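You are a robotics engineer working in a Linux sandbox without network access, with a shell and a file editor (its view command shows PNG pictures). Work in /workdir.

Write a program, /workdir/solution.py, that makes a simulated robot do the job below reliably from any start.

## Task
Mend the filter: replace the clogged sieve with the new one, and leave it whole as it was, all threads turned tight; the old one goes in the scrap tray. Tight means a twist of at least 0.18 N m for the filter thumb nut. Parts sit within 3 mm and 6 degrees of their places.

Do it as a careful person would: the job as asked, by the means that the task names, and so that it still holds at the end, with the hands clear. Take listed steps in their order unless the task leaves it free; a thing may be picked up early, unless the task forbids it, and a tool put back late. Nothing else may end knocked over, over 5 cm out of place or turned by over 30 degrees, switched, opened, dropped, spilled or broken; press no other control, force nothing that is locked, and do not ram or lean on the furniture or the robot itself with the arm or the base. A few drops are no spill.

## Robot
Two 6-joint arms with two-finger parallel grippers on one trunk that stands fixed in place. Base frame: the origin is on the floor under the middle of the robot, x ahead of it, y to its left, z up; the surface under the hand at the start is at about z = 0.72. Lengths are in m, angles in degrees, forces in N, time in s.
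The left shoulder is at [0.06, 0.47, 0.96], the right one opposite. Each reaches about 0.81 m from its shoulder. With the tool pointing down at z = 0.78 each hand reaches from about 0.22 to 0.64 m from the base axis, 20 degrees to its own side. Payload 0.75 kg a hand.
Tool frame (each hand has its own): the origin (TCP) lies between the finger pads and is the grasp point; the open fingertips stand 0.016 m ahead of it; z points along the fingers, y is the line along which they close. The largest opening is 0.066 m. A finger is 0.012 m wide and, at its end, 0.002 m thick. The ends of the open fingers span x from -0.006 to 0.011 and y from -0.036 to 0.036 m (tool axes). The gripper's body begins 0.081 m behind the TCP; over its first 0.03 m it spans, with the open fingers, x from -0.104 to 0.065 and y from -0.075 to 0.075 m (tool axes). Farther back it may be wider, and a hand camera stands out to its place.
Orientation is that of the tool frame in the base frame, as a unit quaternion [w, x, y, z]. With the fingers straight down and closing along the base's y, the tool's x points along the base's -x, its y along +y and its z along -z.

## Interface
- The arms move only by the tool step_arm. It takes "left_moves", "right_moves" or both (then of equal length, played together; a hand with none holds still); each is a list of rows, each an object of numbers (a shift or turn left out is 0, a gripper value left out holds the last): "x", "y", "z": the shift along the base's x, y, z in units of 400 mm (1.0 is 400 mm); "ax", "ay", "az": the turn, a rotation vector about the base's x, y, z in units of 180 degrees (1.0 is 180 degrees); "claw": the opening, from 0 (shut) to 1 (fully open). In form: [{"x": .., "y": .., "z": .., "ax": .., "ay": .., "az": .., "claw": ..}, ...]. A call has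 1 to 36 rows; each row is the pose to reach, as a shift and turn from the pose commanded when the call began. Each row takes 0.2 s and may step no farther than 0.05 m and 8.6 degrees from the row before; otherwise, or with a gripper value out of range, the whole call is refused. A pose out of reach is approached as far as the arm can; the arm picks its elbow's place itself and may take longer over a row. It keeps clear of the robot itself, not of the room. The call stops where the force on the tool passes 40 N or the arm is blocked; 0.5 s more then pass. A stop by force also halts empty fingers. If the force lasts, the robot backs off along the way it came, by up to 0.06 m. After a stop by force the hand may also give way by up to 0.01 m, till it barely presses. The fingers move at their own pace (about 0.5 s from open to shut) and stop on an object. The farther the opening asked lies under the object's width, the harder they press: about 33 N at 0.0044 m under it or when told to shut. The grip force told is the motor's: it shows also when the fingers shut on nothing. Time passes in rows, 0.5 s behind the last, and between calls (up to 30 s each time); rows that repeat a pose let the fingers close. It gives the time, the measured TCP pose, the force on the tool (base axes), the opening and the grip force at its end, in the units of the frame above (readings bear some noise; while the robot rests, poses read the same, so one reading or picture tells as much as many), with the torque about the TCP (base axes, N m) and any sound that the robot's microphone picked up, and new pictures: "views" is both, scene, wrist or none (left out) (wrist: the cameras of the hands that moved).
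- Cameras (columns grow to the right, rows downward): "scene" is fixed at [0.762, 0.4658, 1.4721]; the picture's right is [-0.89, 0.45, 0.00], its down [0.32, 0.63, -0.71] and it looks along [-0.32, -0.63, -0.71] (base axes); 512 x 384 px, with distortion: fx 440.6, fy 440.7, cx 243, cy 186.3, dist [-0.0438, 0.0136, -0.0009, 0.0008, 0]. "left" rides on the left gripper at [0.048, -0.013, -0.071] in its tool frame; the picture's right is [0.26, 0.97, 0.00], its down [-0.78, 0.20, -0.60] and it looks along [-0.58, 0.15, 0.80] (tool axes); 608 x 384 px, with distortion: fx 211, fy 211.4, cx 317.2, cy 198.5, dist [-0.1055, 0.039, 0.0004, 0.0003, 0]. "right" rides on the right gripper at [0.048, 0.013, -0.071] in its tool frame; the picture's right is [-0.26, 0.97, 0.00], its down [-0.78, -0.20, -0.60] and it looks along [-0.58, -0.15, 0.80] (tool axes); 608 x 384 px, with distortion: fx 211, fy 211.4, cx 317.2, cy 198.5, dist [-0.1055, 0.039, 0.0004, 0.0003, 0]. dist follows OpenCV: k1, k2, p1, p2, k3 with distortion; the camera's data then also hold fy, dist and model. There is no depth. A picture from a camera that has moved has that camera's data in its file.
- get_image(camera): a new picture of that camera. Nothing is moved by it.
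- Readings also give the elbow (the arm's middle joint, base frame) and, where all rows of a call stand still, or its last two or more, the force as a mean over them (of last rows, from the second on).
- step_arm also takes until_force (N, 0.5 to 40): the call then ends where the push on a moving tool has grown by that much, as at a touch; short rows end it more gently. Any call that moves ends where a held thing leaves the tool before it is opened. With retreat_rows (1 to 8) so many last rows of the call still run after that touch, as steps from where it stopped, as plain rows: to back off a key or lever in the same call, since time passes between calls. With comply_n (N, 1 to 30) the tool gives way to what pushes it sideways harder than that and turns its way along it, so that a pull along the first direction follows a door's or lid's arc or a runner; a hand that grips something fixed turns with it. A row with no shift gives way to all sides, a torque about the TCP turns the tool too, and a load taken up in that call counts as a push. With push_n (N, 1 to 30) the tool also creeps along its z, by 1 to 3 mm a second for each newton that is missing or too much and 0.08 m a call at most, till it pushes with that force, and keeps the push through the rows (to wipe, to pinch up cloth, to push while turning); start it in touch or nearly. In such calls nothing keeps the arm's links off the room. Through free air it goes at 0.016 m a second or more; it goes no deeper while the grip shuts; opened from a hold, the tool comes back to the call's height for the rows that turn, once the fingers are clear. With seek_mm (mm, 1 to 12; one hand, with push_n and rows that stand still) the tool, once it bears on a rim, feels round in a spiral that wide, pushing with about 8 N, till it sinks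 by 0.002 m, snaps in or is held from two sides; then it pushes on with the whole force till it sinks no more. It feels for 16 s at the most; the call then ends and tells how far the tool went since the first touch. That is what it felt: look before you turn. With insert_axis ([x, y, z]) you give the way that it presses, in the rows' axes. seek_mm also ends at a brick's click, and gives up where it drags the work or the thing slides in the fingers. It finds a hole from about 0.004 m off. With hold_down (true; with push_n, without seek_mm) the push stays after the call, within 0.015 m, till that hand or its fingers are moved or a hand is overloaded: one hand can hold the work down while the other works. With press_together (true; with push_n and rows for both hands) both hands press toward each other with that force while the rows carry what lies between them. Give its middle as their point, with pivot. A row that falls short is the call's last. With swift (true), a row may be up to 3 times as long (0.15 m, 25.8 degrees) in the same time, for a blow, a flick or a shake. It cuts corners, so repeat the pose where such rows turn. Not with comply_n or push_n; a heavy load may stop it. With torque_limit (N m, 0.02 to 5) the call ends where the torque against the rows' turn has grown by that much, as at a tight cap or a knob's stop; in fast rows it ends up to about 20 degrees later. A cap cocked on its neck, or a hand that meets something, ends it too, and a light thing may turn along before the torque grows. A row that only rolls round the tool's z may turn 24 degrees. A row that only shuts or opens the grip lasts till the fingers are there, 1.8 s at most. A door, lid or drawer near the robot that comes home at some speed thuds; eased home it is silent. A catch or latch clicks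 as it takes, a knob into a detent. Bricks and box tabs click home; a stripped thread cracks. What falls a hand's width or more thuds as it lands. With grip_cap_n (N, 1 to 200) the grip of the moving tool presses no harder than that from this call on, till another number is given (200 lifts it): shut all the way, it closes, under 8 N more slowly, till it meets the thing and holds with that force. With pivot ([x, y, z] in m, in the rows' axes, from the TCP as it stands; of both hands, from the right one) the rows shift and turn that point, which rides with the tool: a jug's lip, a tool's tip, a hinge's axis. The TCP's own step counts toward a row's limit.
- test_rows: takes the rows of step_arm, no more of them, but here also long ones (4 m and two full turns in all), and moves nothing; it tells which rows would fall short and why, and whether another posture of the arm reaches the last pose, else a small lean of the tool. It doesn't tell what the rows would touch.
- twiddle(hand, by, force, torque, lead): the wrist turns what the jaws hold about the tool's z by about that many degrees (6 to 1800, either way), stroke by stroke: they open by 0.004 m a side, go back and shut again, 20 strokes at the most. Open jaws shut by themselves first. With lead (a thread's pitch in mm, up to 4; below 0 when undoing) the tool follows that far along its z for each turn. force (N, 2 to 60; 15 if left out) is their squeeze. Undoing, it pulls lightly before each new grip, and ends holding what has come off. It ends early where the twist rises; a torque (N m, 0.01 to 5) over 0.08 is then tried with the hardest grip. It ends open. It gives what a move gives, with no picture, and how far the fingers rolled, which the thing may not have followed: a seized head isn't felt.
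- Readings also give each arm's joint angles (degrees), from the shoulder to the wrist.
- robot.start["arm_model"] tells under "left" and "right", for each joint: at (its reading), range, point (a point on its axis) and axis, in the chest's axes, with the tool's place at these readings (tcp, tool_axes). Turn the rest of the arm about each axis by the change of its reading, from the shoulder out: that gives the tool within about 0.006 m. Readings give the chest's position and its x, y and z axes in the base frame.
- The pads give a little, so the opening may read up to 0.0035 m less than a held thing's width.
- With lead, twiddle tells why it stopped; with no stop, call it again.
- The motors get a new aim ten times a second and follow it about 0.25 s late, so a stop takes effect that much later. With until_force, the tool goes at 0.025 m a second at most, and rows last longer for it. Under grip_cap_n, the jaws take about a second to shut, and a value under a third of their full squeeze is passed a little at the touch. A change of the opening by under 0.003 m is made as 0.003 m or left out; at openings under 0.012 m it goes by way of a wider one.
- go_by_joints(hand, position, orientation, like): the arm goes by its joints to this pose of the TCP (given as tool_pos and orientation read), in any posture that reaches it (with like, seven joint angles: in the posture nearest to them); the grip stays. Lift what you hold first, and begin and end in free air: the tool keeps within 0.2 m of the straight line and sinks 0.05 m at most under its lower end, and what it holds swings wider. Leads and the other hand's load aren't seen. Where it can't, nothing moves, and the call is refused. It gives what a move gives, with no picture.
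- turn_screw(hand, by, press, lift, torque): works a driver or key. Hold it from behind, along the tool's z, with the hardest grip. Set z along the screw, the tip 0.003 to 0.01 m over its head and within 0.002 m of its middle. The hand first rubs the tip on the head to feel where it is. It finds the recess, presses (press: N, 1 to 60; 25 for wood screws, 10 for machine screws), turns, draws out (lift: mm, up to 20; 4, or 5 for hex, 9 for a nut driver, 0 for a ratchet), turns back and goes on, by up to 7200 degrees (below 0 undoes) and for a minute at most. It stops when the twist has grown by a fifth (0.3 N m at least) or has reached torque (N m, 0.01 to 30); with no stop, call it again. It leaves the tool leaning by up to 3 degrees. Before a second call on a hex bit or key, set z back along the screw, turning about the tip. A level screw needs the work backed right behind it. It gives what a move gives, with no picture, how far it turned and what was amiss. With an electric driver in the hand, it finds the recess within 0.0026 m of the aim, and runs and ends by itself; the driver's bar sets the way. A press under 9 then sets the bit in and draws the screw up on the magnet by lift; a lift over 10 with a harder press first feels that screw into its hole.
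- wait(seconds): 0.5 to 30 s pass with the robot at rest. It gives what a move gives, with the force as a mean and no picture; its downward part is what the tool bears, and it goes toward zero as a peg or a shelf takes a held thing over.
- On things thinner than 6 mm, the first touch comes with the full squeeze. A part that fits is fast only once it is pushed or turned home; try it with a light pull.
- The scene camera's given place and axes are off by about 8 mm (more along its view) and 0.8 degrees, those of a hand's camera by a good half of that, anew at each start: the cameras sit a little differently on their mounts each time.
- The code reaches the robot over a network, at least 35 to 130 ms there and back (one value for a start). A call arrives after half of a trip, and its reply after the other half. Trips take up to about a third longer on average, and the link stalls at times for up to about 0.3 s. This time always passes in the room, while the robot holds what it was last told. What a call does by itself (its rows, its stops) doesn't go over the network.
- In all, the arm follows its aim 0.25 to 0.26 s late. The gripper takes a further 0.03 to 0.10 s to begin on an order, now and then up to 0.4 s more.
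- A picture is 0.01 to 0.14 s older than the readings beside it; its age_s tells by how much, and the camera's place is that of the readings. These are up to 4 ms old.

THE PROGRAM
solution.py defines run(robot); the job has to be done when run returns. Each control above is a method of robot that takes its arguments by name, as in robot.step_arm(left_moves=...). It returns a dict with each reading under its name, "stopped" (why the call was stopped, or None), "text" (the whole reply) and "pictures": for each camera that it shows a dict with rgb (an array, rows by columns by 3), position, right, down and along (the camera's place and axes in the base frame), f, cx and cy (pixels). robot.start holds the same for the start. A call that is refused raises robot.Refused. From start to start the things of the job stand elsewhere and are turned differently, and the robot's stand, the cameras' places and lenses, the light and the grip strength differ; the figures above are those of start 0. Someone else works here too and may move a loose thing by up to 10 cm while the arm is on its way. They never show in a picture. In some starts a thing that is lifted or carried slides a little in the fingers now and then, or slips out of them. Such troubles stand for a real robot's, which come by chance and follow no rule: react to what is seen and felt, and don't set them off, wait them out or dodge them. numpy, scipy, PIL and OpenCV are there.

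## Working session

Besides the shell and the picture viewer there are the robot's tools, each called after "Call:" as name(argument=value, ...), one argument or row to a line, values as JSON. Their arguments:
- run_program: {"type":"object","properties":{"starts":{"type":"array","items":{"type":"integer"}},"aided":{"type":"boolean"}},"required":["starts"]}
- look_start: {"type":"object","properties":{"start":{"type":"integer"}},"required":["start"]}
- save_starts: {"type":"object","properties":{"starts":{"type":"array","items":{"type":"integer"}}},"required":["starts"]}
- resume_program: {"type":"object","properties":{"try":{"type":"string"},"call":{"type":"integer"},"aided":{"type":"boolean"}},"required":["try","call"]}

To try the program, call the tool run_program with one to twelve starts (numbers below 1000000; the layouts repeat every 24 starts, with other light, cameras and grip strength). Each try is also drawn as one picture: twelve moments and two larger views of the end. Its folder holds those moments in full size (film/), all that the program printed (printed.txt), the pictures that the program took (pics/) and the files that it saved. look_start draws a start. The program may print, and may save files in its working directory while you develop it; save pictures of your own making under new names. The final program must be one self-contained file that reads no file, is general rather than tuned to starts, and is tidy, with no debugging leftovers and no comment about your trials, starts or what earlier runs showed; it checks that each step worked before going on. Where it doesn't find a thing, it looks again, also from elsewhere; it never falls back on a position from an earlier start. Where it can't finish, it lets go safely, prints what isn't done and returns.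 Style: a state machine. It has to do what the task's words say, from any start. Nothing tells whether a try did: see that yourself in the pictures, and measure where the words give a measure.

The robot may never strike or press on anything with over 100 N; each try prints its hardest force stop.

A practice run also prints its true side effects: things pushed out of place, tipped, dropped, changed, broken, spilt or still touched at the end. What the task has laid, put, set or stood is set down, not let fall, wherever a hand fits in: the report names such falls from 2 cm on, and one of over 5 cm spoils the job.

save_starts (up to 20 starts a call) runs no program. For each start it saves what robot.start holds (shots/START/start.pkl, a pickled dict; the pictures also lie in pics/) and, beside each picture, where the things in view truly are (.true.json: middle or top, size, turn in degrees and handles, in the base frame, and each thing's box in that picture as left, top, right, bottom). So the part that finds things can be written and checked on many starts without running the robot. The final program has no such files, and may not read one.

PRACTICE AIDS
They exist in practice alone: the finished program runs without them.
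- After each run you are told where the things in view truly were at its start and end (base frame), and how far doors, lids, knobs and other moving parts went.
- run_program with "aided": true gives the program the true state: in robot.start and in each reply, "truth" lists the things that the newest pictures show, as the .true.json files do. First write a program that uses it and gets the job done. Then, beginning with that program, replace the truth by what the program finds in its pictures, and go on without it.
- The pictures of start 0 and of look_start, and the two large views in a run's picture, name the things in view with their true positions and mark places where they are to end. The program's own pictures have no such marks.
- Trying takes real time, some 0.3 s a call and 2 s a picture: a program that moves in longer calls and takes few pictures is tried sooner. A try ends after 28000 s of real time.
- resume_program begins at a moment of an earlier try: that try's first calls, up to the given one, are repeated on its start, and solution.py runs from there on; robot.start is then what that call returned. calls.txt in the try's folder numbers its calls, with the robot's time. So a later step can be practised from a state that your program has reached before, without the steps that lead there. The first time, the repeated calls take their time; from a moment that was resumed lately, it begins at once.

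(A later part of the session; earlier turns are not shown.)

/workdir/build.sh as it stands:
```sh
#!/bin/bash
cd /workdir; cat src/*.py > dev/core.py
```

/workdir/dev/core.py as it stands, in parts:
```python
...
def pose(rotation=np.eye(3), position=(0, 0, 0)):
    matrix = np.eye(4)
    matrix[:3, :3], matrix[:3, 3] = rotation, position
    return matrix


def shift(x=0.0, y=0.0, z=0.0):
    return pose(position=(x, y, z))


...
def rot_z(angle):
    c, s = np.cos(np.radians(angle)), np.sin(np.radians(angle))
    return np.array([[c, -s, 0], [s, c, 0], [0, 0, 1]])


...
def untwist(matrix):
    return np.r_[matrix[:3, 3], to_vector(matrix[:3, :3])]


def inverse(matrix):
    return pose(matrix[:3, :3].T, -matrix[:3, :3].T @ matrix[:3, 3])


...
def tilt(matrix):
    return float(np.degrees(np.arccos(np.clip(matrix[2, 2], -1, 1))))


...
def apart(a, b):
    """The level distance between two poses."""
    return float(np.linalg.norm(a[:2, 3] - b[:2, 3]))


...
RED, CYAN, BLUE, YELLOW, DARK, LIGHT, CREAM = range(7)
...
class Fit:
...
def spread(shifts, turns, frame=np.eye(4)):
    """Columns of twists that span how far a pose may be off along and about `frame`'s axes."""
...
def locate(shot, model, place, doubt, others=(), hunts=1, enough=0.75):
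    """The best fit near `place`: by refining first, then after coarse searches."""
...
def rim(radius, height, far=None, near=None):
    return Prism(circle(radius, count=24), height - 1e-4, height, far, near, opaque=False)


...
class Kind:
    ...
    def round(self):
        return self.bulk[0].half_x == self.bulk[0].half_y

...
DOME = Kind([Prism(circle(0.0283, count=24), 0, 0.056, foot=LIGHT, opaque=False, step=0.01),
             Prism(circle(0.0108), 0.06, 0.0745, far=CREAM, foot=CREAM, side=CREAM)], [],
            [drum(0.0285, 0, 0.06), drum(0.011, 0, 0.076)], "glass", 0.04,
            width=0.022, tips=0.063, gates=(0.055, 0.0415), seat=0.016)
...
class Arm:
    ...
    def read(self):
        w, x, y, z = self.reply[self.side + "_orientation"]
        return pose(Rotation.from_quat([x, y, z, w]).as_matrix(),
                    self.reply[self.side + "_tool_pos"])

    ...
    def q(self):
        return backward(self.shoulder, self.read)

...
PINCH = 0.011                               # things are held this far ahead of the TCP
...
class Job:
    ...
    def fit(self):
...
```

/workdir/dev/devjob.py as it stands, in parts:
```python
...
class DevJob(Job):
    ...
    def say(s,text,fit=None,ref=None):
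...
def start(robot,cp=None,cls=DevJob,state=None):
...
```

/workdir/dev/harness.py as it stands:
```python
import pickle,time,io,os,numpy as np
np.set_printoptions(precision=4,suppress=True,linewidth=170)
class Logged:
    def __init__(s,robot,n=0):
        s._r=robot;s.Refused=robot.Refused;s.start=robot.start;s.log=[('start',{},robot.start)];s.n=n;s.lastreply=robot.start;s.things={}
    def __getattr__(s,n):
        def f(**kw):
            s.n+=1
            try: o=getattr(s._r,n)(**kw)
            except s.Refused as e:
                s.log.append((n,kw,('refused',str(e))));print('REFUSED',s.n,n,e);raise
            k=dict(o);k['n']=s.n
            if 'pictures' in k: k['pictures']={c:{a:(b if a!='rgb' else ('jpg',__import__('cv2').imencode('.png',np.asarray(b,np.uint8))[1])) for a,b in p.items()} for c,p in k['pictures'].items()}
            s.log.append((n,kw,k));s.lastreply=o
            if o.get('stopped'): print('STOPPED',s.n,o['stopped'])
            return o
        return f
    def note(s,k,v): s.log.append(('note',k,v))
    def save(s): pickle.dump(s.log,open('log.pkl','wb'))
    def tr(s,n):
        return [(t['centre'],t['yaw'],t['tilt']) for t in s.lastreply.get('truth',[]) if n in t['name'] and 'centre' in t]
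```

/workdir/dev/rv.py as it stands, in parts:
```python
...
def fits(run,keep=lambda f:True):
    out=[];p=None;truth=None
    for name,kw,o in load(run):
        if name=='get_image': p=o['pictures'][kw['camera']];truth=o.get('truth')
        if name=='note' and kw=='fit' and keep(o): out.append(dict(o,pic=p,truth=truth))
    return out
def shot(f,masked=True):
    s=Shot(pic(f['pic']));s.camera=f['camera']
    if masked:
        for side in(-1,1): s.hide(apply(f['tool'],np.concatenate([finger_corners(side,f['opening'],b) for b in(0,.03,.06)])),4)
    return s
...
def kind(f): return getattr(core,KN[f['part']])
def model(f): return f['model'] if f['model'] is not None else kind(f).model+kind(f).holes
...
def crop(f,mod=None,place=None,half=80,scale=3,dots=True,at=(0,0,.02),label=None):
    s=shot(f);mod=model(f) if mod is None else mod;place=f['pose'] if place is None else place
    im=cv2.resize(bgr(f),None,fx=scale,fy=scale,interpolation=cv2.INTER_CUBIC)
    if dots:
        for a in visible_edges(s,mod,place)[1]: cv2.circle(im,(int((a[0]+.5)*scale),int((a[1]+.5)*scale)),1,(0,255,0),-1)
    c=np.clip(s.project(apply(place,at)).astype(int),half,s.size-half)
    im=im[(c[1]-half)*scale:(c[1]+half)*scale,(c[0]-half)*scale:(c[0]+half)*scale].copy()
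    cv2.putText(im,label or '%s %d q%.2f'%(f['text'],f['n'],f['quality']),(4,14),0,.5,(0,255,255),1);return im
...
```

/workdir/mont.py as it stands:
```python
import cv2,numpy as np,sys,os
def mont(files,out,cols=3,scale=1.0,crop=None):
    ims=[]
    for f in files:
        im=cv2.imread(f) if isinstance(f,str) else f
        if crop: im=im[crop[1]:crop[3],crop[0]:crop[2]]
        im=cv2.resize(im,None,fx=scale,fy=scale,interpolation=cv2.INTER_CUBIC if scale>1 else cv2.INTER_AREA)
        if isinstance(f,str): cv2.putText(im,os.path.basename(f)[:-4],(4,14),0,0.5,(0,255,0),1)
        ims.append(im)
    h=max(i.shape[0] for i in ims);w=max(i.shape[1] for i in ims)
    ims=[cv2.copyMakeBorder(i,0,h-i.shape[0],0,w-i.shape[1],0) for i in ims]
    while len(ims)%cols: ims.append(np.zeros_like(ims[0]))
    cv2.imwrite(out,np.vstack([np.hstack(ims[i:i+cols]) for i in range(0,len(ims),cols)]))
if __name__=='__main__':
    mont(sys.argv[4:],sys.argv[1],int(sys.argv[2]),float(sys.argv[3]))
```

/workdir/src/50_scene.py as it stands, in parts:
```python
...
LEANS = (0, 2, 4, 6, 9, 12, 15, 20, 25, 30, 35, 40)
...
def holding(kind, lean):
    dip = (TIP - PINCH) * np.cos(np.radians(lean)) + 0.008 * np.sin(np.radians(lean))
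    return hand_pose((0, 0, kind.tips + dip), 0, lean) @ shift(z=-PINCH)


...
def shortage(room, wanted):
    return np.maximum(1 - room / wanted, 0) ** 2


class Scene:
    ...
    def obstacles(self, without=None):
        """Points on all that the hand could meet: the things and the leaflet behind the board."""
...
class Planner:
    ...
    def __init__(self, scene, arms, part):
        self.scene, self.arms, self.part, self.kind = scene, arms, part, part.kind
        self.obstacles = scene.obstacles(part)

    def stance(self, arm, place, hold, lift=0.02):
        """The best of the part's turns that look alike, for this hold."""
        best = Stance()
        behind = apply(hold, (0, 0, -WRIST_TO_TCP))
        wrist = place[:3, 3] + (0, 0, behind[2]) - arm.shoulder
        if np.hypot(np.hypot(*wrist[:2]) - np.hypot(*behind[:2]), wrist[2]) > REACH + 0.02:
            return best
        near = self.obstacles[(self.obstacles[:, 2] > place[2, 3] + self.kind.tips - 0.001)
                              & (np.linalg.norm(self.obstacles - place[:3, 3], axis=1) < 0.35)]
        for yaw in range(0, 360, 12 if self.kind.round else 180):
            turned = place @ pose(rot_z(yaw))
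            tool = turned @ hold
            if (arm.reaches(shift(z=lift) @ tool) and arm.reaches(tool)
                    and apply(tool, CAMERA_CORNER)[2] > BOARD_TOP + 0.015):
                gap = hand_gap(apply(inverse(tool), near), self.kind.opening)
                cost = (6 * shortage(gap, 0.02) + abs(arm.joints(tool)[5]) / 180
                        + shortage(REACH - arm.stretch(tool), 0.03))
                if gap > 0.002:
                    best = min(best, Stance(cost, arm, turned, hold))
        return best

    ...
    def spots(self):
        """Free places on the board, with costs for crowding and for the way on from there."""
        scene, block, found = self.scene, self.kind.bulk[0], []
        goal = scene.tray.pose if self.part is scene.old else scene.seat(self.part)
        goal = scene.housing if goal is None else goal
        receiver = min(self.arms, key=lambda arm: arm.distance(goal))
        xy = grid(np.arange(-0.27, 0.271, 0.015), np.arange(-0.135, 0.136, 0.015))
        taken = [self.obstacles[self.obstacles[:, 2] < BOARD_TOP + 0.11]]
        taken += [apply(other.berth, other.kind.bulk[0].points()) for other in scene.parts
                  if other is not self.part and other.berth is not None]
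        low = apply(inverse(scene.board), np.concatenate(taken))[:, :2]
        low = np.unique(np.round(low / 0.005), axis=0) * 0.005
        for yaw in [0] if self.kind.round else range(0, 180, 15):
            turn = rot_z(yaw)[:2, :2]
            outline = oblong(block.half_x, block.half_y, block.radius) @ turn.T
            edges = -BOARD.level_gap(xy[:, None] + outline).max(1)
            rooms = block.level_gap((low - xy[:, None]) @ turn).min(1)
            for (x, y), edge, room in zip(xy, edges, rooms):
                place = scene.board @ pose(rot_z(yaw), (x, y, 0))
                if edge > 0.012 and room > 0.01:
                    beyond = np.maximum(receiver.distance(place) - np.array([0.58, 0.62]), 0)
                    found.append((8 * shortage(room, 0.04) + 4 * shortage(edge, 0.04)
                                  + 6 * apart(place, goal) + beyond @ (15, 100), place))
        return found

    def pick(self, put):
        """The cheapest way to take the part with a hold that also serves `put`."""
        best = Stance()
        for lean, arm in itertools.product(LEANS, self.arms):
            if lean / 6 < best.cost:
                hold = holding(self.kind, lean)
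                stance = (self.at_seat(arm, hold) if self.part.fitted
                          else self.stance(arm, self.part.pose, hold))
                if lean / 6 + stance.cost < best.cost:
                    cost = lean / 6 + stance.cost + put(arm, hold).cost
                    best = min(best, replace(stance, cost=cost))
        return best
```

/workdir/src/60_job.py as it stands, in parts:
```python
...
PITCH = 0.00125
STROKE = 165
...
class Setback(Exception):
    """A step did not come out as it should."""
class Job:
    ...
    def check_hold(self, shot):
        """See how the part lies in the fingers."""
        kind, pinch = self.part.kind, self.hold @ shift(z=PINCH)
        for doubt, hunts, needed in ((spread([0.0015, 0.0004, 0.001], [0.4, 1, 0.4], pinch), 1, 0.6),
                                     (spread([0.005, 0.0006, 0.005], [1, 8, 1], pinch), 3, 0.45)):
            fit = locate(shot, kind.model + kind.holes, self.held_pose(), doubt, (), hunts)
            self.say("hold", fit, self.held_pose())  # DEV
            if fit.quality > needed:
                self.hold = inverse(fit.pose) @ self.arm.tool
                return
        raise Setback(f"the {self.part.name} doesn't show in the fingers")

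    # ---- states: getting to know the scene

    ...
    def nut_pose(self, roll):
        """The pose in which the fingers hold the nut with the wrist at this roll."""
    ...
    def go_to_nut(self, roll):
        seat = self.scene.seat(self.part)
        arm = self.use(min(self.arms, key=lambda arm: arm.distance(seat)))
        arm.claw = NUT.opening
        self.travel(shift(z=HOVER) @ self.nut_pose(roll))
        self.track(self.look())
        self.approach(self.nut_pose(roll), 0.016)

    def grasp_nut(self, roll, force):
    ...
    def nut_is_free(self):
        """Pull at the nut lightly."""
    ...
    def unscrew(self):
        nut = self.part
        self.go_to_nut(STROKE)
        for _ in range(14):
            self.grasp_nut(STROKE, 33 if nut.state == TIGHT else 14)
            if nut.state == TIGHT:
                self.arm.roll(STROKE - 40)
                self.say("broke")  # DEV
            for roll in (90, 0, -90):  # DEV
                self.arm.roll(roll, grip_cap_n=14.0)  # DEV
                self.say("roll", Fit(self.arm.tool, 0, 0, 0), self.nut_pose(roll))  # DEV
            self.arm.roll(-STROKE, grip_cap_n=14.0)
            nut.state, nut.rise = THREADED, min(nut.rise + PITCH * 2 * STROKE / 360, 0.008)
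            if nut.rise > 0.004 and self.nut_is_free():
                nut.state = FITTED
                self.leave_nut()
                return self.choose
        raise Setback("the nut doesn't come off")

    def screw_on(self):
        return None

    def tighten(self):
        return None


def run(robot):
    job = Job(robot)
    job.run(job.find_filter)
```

View /workdir/tmp/a.png

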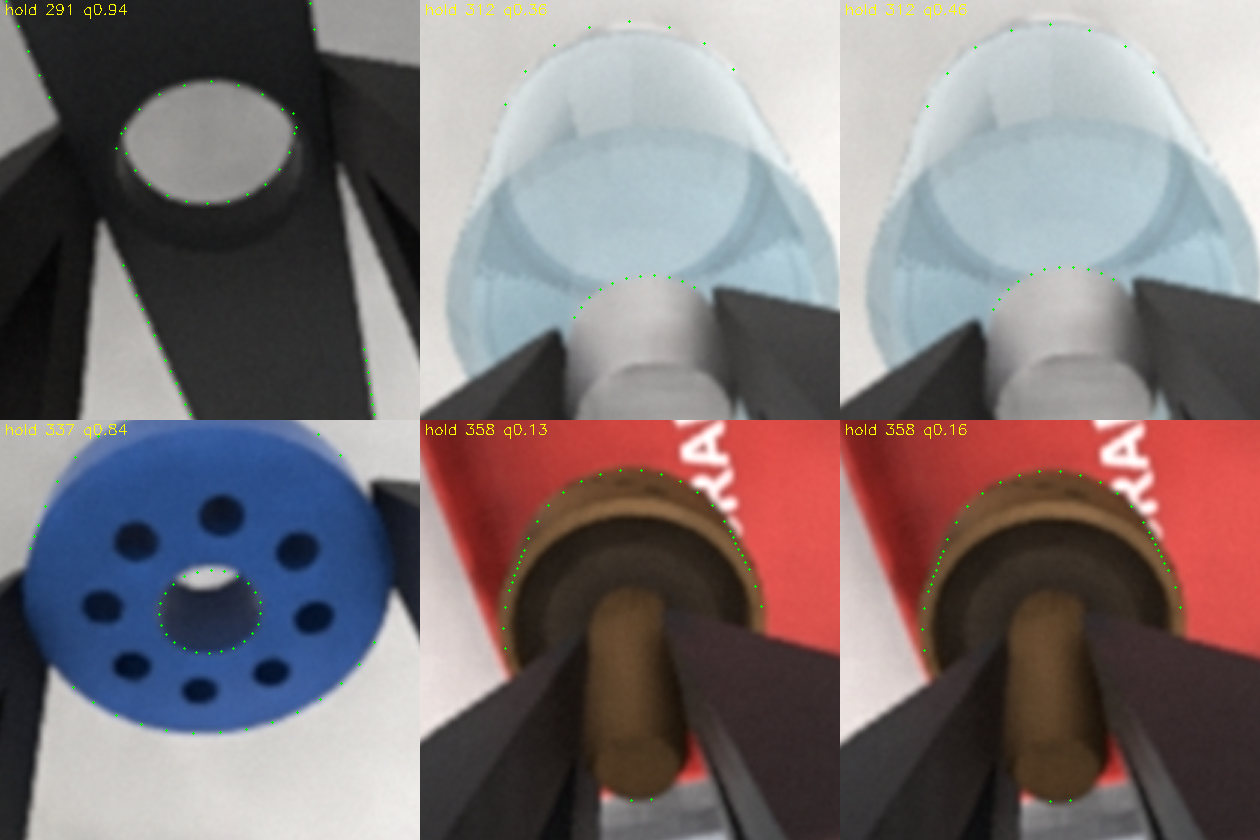

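```bash
cd /workdir && python - <<'E'
import sys;sys.path.insert(0,'dev')
from rv import *
F=fits('021_start13',lambda f:f['part']=='filter dome')
ims=[]
for f in F[:2]+F[3:]:
  for name,m in (('old',DOME.model),('top',DOME.model+[rim(.0283,.06,CYAN,CYAN)]),('top2',DOME.model[1:]+[rim(.0283,.06,CYAN,CYAN)])):
    ref=f['ref'] if f['text']!='track' else f['pose']@shift(z=.016)
    s=shot(f);fit=locate(s,m,ref,spread([.0015,.0015,.001],[.4,1,.4],shift(z=.066)))
    print(f['text'],name,round(fit.quality,2),fit.count,untwist(inverse(ref)@fit.pose)*[1e3,1e3,1e3,1,1,1])
    if name=='top': ims.append(crop(f,m,fit.pose,half=100,scale=2,at=(0,0,.04)))
mont(ims,'tmp/a.png',3,1)
E
```

```text
track old 0.93 54 [-0.01 -0.    0.24 -0.01 -0.11 -0.  ]
track top 0.56 101 [ 0.    0.01  0.27 -0.01 -0.15 -0.  ]
track top2 0.53 94 [-0.14 -0.02  0.25 -0.03 -0.02 -0.  ]
hold old 0.32 30 [-0.14  0.03  0.1   0.02  0.15  0.  ]
hold top 0.24 58 [-0.17  0.    0.11  0.01  0.18 -0.  ]
hold top2 0.25 50 [ 0.07  0.02  0.03  0.    0.01 -0.  ]
recognise filter dome old 0.93 54 [-1.15  0.44  0.16 -0.03 -0.43  0.  ]
recognise filter dome top 0.57 102 [-1.15  0.42  0.12 -0.05 -0.43 -0.  ]
recognise filter dome top2 0.54 94 [-1.75  0.48  0.19  0.    0.08 -0.  ]
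```

View /workdir/tmp/a.png

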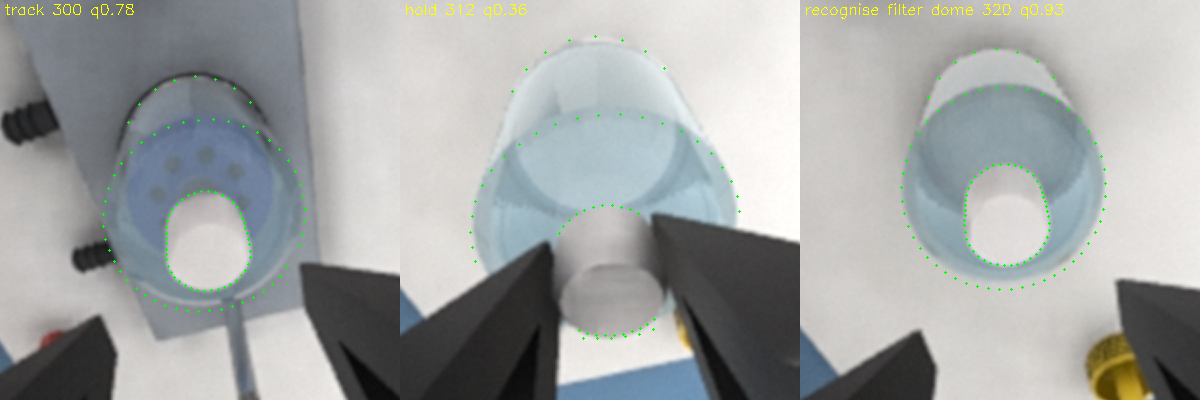

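```bash
cd /workdir && python - <<'E'
p='src/60_job.py';s=open(p).read()
s=s.replace('''        kind, pinch = self.part.kind, self.hold @ shift(z=PINCH)
''','''        kind, pinch = self.part.kind, self.hold @ shift(z=PINCH)
        if abs(self.arm.opening - kind.width) > 0.004:
            raise Setback(f"the {self.part.name} has left the fingers")
''')
s=s.replace('''(spread([0.005, 0.0006, 0.005], [1, 8, 1], pinch), 3, 0.45)):''','''(spread([0.005, 0.0006, 0.005], [1, 8, 1], pinch), 3, 0.6)):''')
s=s.replace('''                return
        raise Setback(f"the {self.part.name} doesn't show in the fingers")
''','''                return
''')
s=s.replace("if nut.rise > 0.004 and self.nut_is_free():","if nut.rise > 0.0075 and self.nut_is_free():")
s=s.replace('''    def screw_on(self):
        return None
''','''    def screw_on(self):
        nut = self.part
        self.go_to_nut(-STROKE)
        for _ in range(9):
            self.grasp_nut(-STROKE, 10)
            for roll in np.linspace(-STROKE, STROKE, 7)[1:]:
                self.arm.roll(roll, torque_limit=0.25)
                self.say("roll %.0f" % (roll - self.arm.q[5]), Fit(self.arm.tool, 0, 0, 0), self.nut_pose(roll))  # DEV
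            nut.rise = max(nut.rise - PITCH * 2 * STROKE / 360, 0.0)
        return None
''')
open(p,'w').write(s)
E
./build.sh; ls runs/021_start13/cp; cat > solution.py <<'E'
import sys;sys.path.insert(0,'/workdir/dev')
from devjob import *
def run(robot): start(robot,cp='021_start13/cp/0354_scrap.pkl')
E
sed -n 350,358p runs/021_start13/calls.txt
```

```text
0000_find_filter.pkl
0000_survey.pkl
0033_unscrew.pkl
0143_take.pkl
0153_set_down.pkl
0163_unscrew.pkl
0259_take.pkl
0267_set_down.pkl
0277_take.pkl
0287_set_down.pkl
0297_take.pkl
0308_set_down.pkl
0320_take.pkl
0333_set_down.pkl
0343_take.pkl
0354_scrap.pkl
0358_recover.pkl
350 470.1 s step_arm
351 470.9 s step_arm
352 472.1 s step_arm
353 473.3 s step_arm
354 474.7 s step_arm
355 475.9 s step_arm
356 478.1 s step_arm
357 479.9 s step_arm
358 479.9 s get_image
```

Call:
resume_program(
  try="021_start13",
  call=354,
  aided=true,
)

```text
start 13: the program ran to its end; ended at 560 s after 81 calls; force stops 0; side effects: sf sieve is still touched; picture: runs/022_start13/film.png
truly, at the start (base frame, m): filter housing middle [0.385, -0.124, 0.78], turned -130.0 degrees; new sieve middle [0.542, 0.103, 0.755], turned -132.0 degrees; baffle ring middle [0.377, -0.117, 0.775], turned -130.0 degrees; filter dome middle [0.377, -0.117, 0.782], turned -130.0 degrees; clamp bar middle [0.377, -0.117, 0.81], turned -130.0 degrees; filter thumb nut middle [0.415, -0.071, 0.823], turned -130.0 degrees; filter thumb nut middle [0.339, -0.164, 0.823], turned -130.0 degrees; scrap tray top [0.251, -0.247, 0.732], turned -132.0 degrees; filter service board middle [0.381, -0.074, 0.724], turned -132.0 degrees; scrap tray middle [0.251, -0.247, 0.74], turned -132.0 degrees; filter leaflet middle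 [0.616, -0.279, 0.853], turned -131.0 degrees
truly, at the end (base frame, m): filter housing middle [0.384, -0.126, 0.78], turned -130.0 degrees; new sieve middle [0.375, -0.119, 0.799], turned -146.0 degrees; baffle ring middle [0.382, 0.035, 0.736], turned -85.0 degrees; filter dome middle [0.479, -0.015, 0.766], turned -133.0 degrees; clamp bar middle [0.278, -0.031, 0.734], turned -133.0 degrees; filter thumb nut middle [0.503, -0.12, 0.735], turned -12.0 degrees; filter thumb nut middle [0.378, -0.252, 0.735], turned 4.0 degrees; clogged sieve middle [0.265, -0.259, 0.759], turned -131.0 degrees; scrap tray top [0.251, -0.246, 0.732], turned -132.0 degrees; filter service board middle [0.381, -0.074, 0.724], turned -132.0 degrees; scrap tray middle [0.251, -0.246, 0.74], turned -132.0 degrees; filter leaflet middle [0.616, -0.279, 0.853], turned -131.0 degrees; sliding glass door middle [0.471, -0.783, 1.112], slid to 1.15 (shut 0.0, open 1.15)
truly, parts that move: sliding glass door slides from 0 (shut) to 1150 (open) mm: 1150 at the start, 1150 to 1150 on the way, 1150 at the end
== 354 t475 scrap clogged sieve +0.00 [1s]
   358 r hold q0.05 n34 [-0.3 0.0 -0.0 | 0.0 0.1 -0.0] o10.5 F [2.0,0.0,3.6] Mz 0.08 ([0.265,-0.261,0.801],-131.0,0)
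   358 r hold q0.14 n34 [-0.9 0.0 -0.7 | 0.0 -0.5 -0.0] o10.5 F [2.0,0.0,3.6] Mz 0.08 ([0.265,-0.261,0.801],-131.0,0)
   361 r rests -0.1  o10.5 F [-2.4,-2.6,18.6] Mz 0.05 ([0.265,-0.259,0.759],-131.0,0)
== 363 t486 choose clogged sieve +0.00 [1s]
== 363 t486 take new sieve +0.00 [1s]
   366 l recognise new sieve q0.72 n75 [11.7 5.9 0.8 | -0.1 -0.2 -0.3] o29.9 F [-8.3,8.3,2.3] Mz 0.04 ([0.542,0.103,0.755],-132.0,0)
== 366 t0 choose new sieve +0.00 [1s]
== 366 t0 take new sieve +0.00 [1s]
   368 l recognise new sieve q0.73 n73 [0.3 -0.7 0.4 | -0.1 -0.3 0.0] o29.9 F [-10.6,6.6,1.9] Mz 0.03 ([0.542,0.103,0.755],-132.0,0)
== 376 t503 fit new sieve +0.00 [2s]
   381 l hold q0.48 n36 [0.4 -0.0 1.0 | 0.0 0.1 -0.0] o10.5 F [-9.3,18.5,1.1] Mz -0.06 ([0.376,-0.119,0.804],-141.0,1)
   381 l hold q0.63 n36 [-0.1 0.0 3.1 | 0.0 -4.4 0.0] o10.5 F [-9.3,18.5,1.1] Mz -0.06 ([0.376,-0.119,0.804],-141.0,1)
   381 l track q0.76 n160 [-1.3 -1.0 -0.4 | 0.3 0.1 -0.4] o10.5 F [-9.3,18.5,1.1] Mz -0.06 ([0.376,-0.119,0.804],-141.0,1)
   386 l over gate q0.00 n0 [-0.2 -0.2 2.5 | 0.3 -0.3 -0.0] o10.4 F [-4.8,10.2,4.7] Mz 0.01 ([0.377,-0.121,0.797],-143.0,2)
   387 l in gate q0.00 n0 [2.8 -1.1 3.1 | -0.1 -0.6 -0.1] o10.4 F [-9.4,18.4,7.9] Mz 0.14 ([0.378,-0.122,0.797],-144.0,7)
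   398 l over gate q0.00 n0 [0.3 -0.4 2.1 | 0.3 -1.1 0.1] o10.4 F [9.6,-19.1,1.6] Mz -0.04 ([0.375,-0.12,0.797],-146.0,10)
   399 l in gate q0.00 n0 [2.7 -0.9 -1.1 | -0.2 -0.9 -0.1] o10.4 F [-7.4,13.0,3.2] Mz 0.07 ([0.377,-0.121,0.794],-146.0,11)
   410 l over gate q0.00 n0 [0.1 1.0 3.0 | 0.2 -1.0 0.1] o10.4 F [-4.8,9.3,1.8] Mz 0.08 ([0.376,-0.119,0.798],-146.0,10)
   411 l in gate q0.00 n0 [2.4 -1.0 -1.6 | 0.1 -0.7 -0.3] o10.4 F [0.7,-4.8,4.8] Mz -0.01 ([0.377,-0.122,0.793],-146.0,10)
   422 l over gate q0.00 n0 [-0.7 0.4 2.9 | 0.6 -0.3 0.1] o10.4 F [-7.2,14.1,3.7] Mz -0.13 ([0.376,-0.119,0.798],-146.0,10)
   423 l in gate q0.00 n0 [1.5 -0.4 0.9 | 0.1 -0.7 -0.4] o10.4 F [-2.7,4.5,10.4] Mz 0.11 ([0.376,-0.12,0.796],-147.0,12)
   426 l over gate q0.00 n0 [-1.4 -0.3 2.8 | 0.0 0.1 0.2] o10.4 F [2.0,-5.3,4.7] Mz -0.09 ([0.375,-0.118,0.798],-146.0,13)
   427 l in gate q0.00 n0 [2.2 -0.8 -0.0 | -0.1 -0.6 -0.3] o10.4 F [4.7,-11.8,9.9] Mz 0.13 ([0.376,-0.121,0.795],-146.0,14)
Setback: a pose was out of reach
== 435 t560 recover new sieve +0.00 [3s]
```

```bash
cd /workdir && python - <<'E'
import sys;sys.path.insert(0,'dev')
from rv import *
F=fits('022_start13',lambda f:f['part']=='new sieve')
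ims=[crop(f,half=52,scale=6,at=(0,0,.015)) for f in F[1:4]]+[crop(F[2],half=52,scale=6,dots=False,at=(0,0,.015))]
mont(ims,'tmp/a.png',2,1)
print(180-tilt(F[2]['tool']))
E
```

```text
24.65379487620538
```

View /workdir/tmp/a.png

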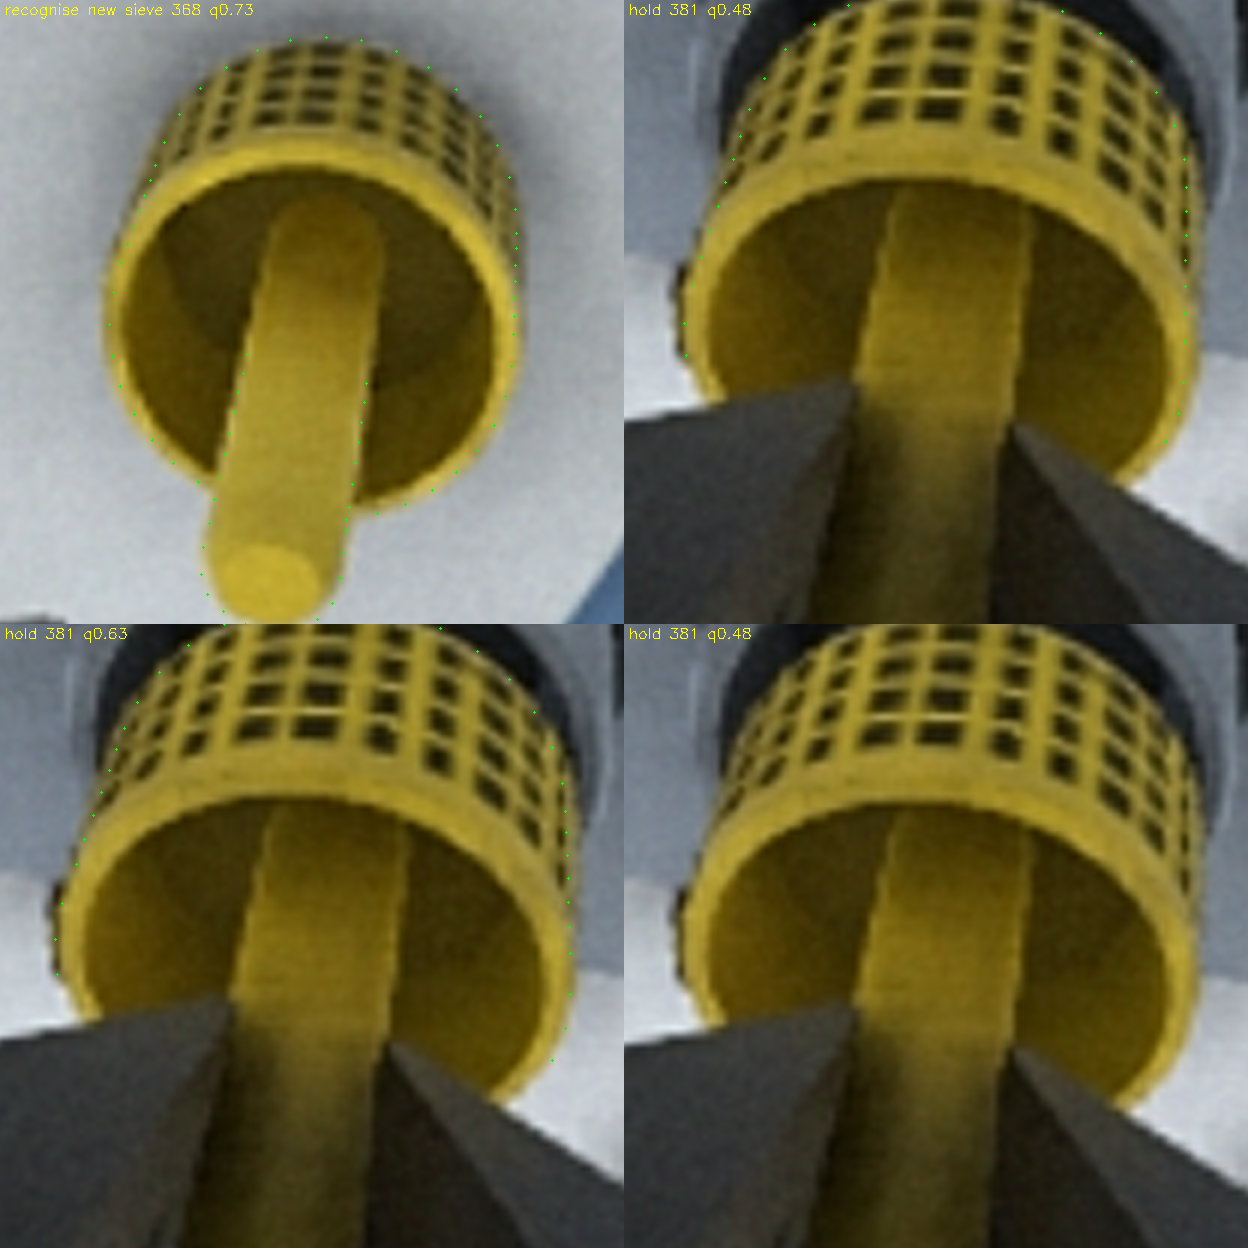

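```bash
cd /workdir && python - <<'E'
p='src/50_scene.py';s=open(p).read()
s=s.replace("for yaw in range(0, 360, 12 if self.kind.round else 180):","for yaw in range(0, 360, 12 if self.kind.round else 360):")
s=s.replace('''                    found.append((8 * shortage(room, 0.04) + 4 * shortage(edge, 0.04)
                                  + 6 * apart(place, goal) + beyond @ (15, 100), place))
''','''                    cost = (8 * shortage(room, 0.04) + 4 * shortage(edge, 0.04)
                            + 6 * apart(place, goal) + beyond @ (15, 100))
                    found += [(cost, place @ flip) for flip in self.flips]
''')
s=s.replace('''        self.obstacles = scene.obstacles(part)
''','''        self.obstacles = scene.obstacles(part)
        self.flips = [pose(rot_z(yaw)) for yaw in ([0] if self.kind.round else [0, 180])]
''')
s=s.replace('''        for lean, arm in itertools.product(LEANS, self.arms):''','''        for lean, arm, flip in itertools.product(LEANS, self.arms, self.flips):''')
s=s.replace('''                hold = holding(self.kind, lean)
                stance = (self.at_seat''','''                hold = flip @ holding(self.kind, lean)
                stance = (self.at_seat''')
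open(p,'w').write(s)
E
./build.sh; cat > solution.py <<'E'
import sys;sys.path.insert(0,'/workdir/dev')
from devjob import *
class J(DevJob):
    def enter(s,gate): raise Setback('enough')
    def check_hold(s,shot):
        h=s.hold;DevJob.check_hold(s,shot);s.hold=h
def run(robot): start(robot,cls=J)
E
```

```text
(no output)
```

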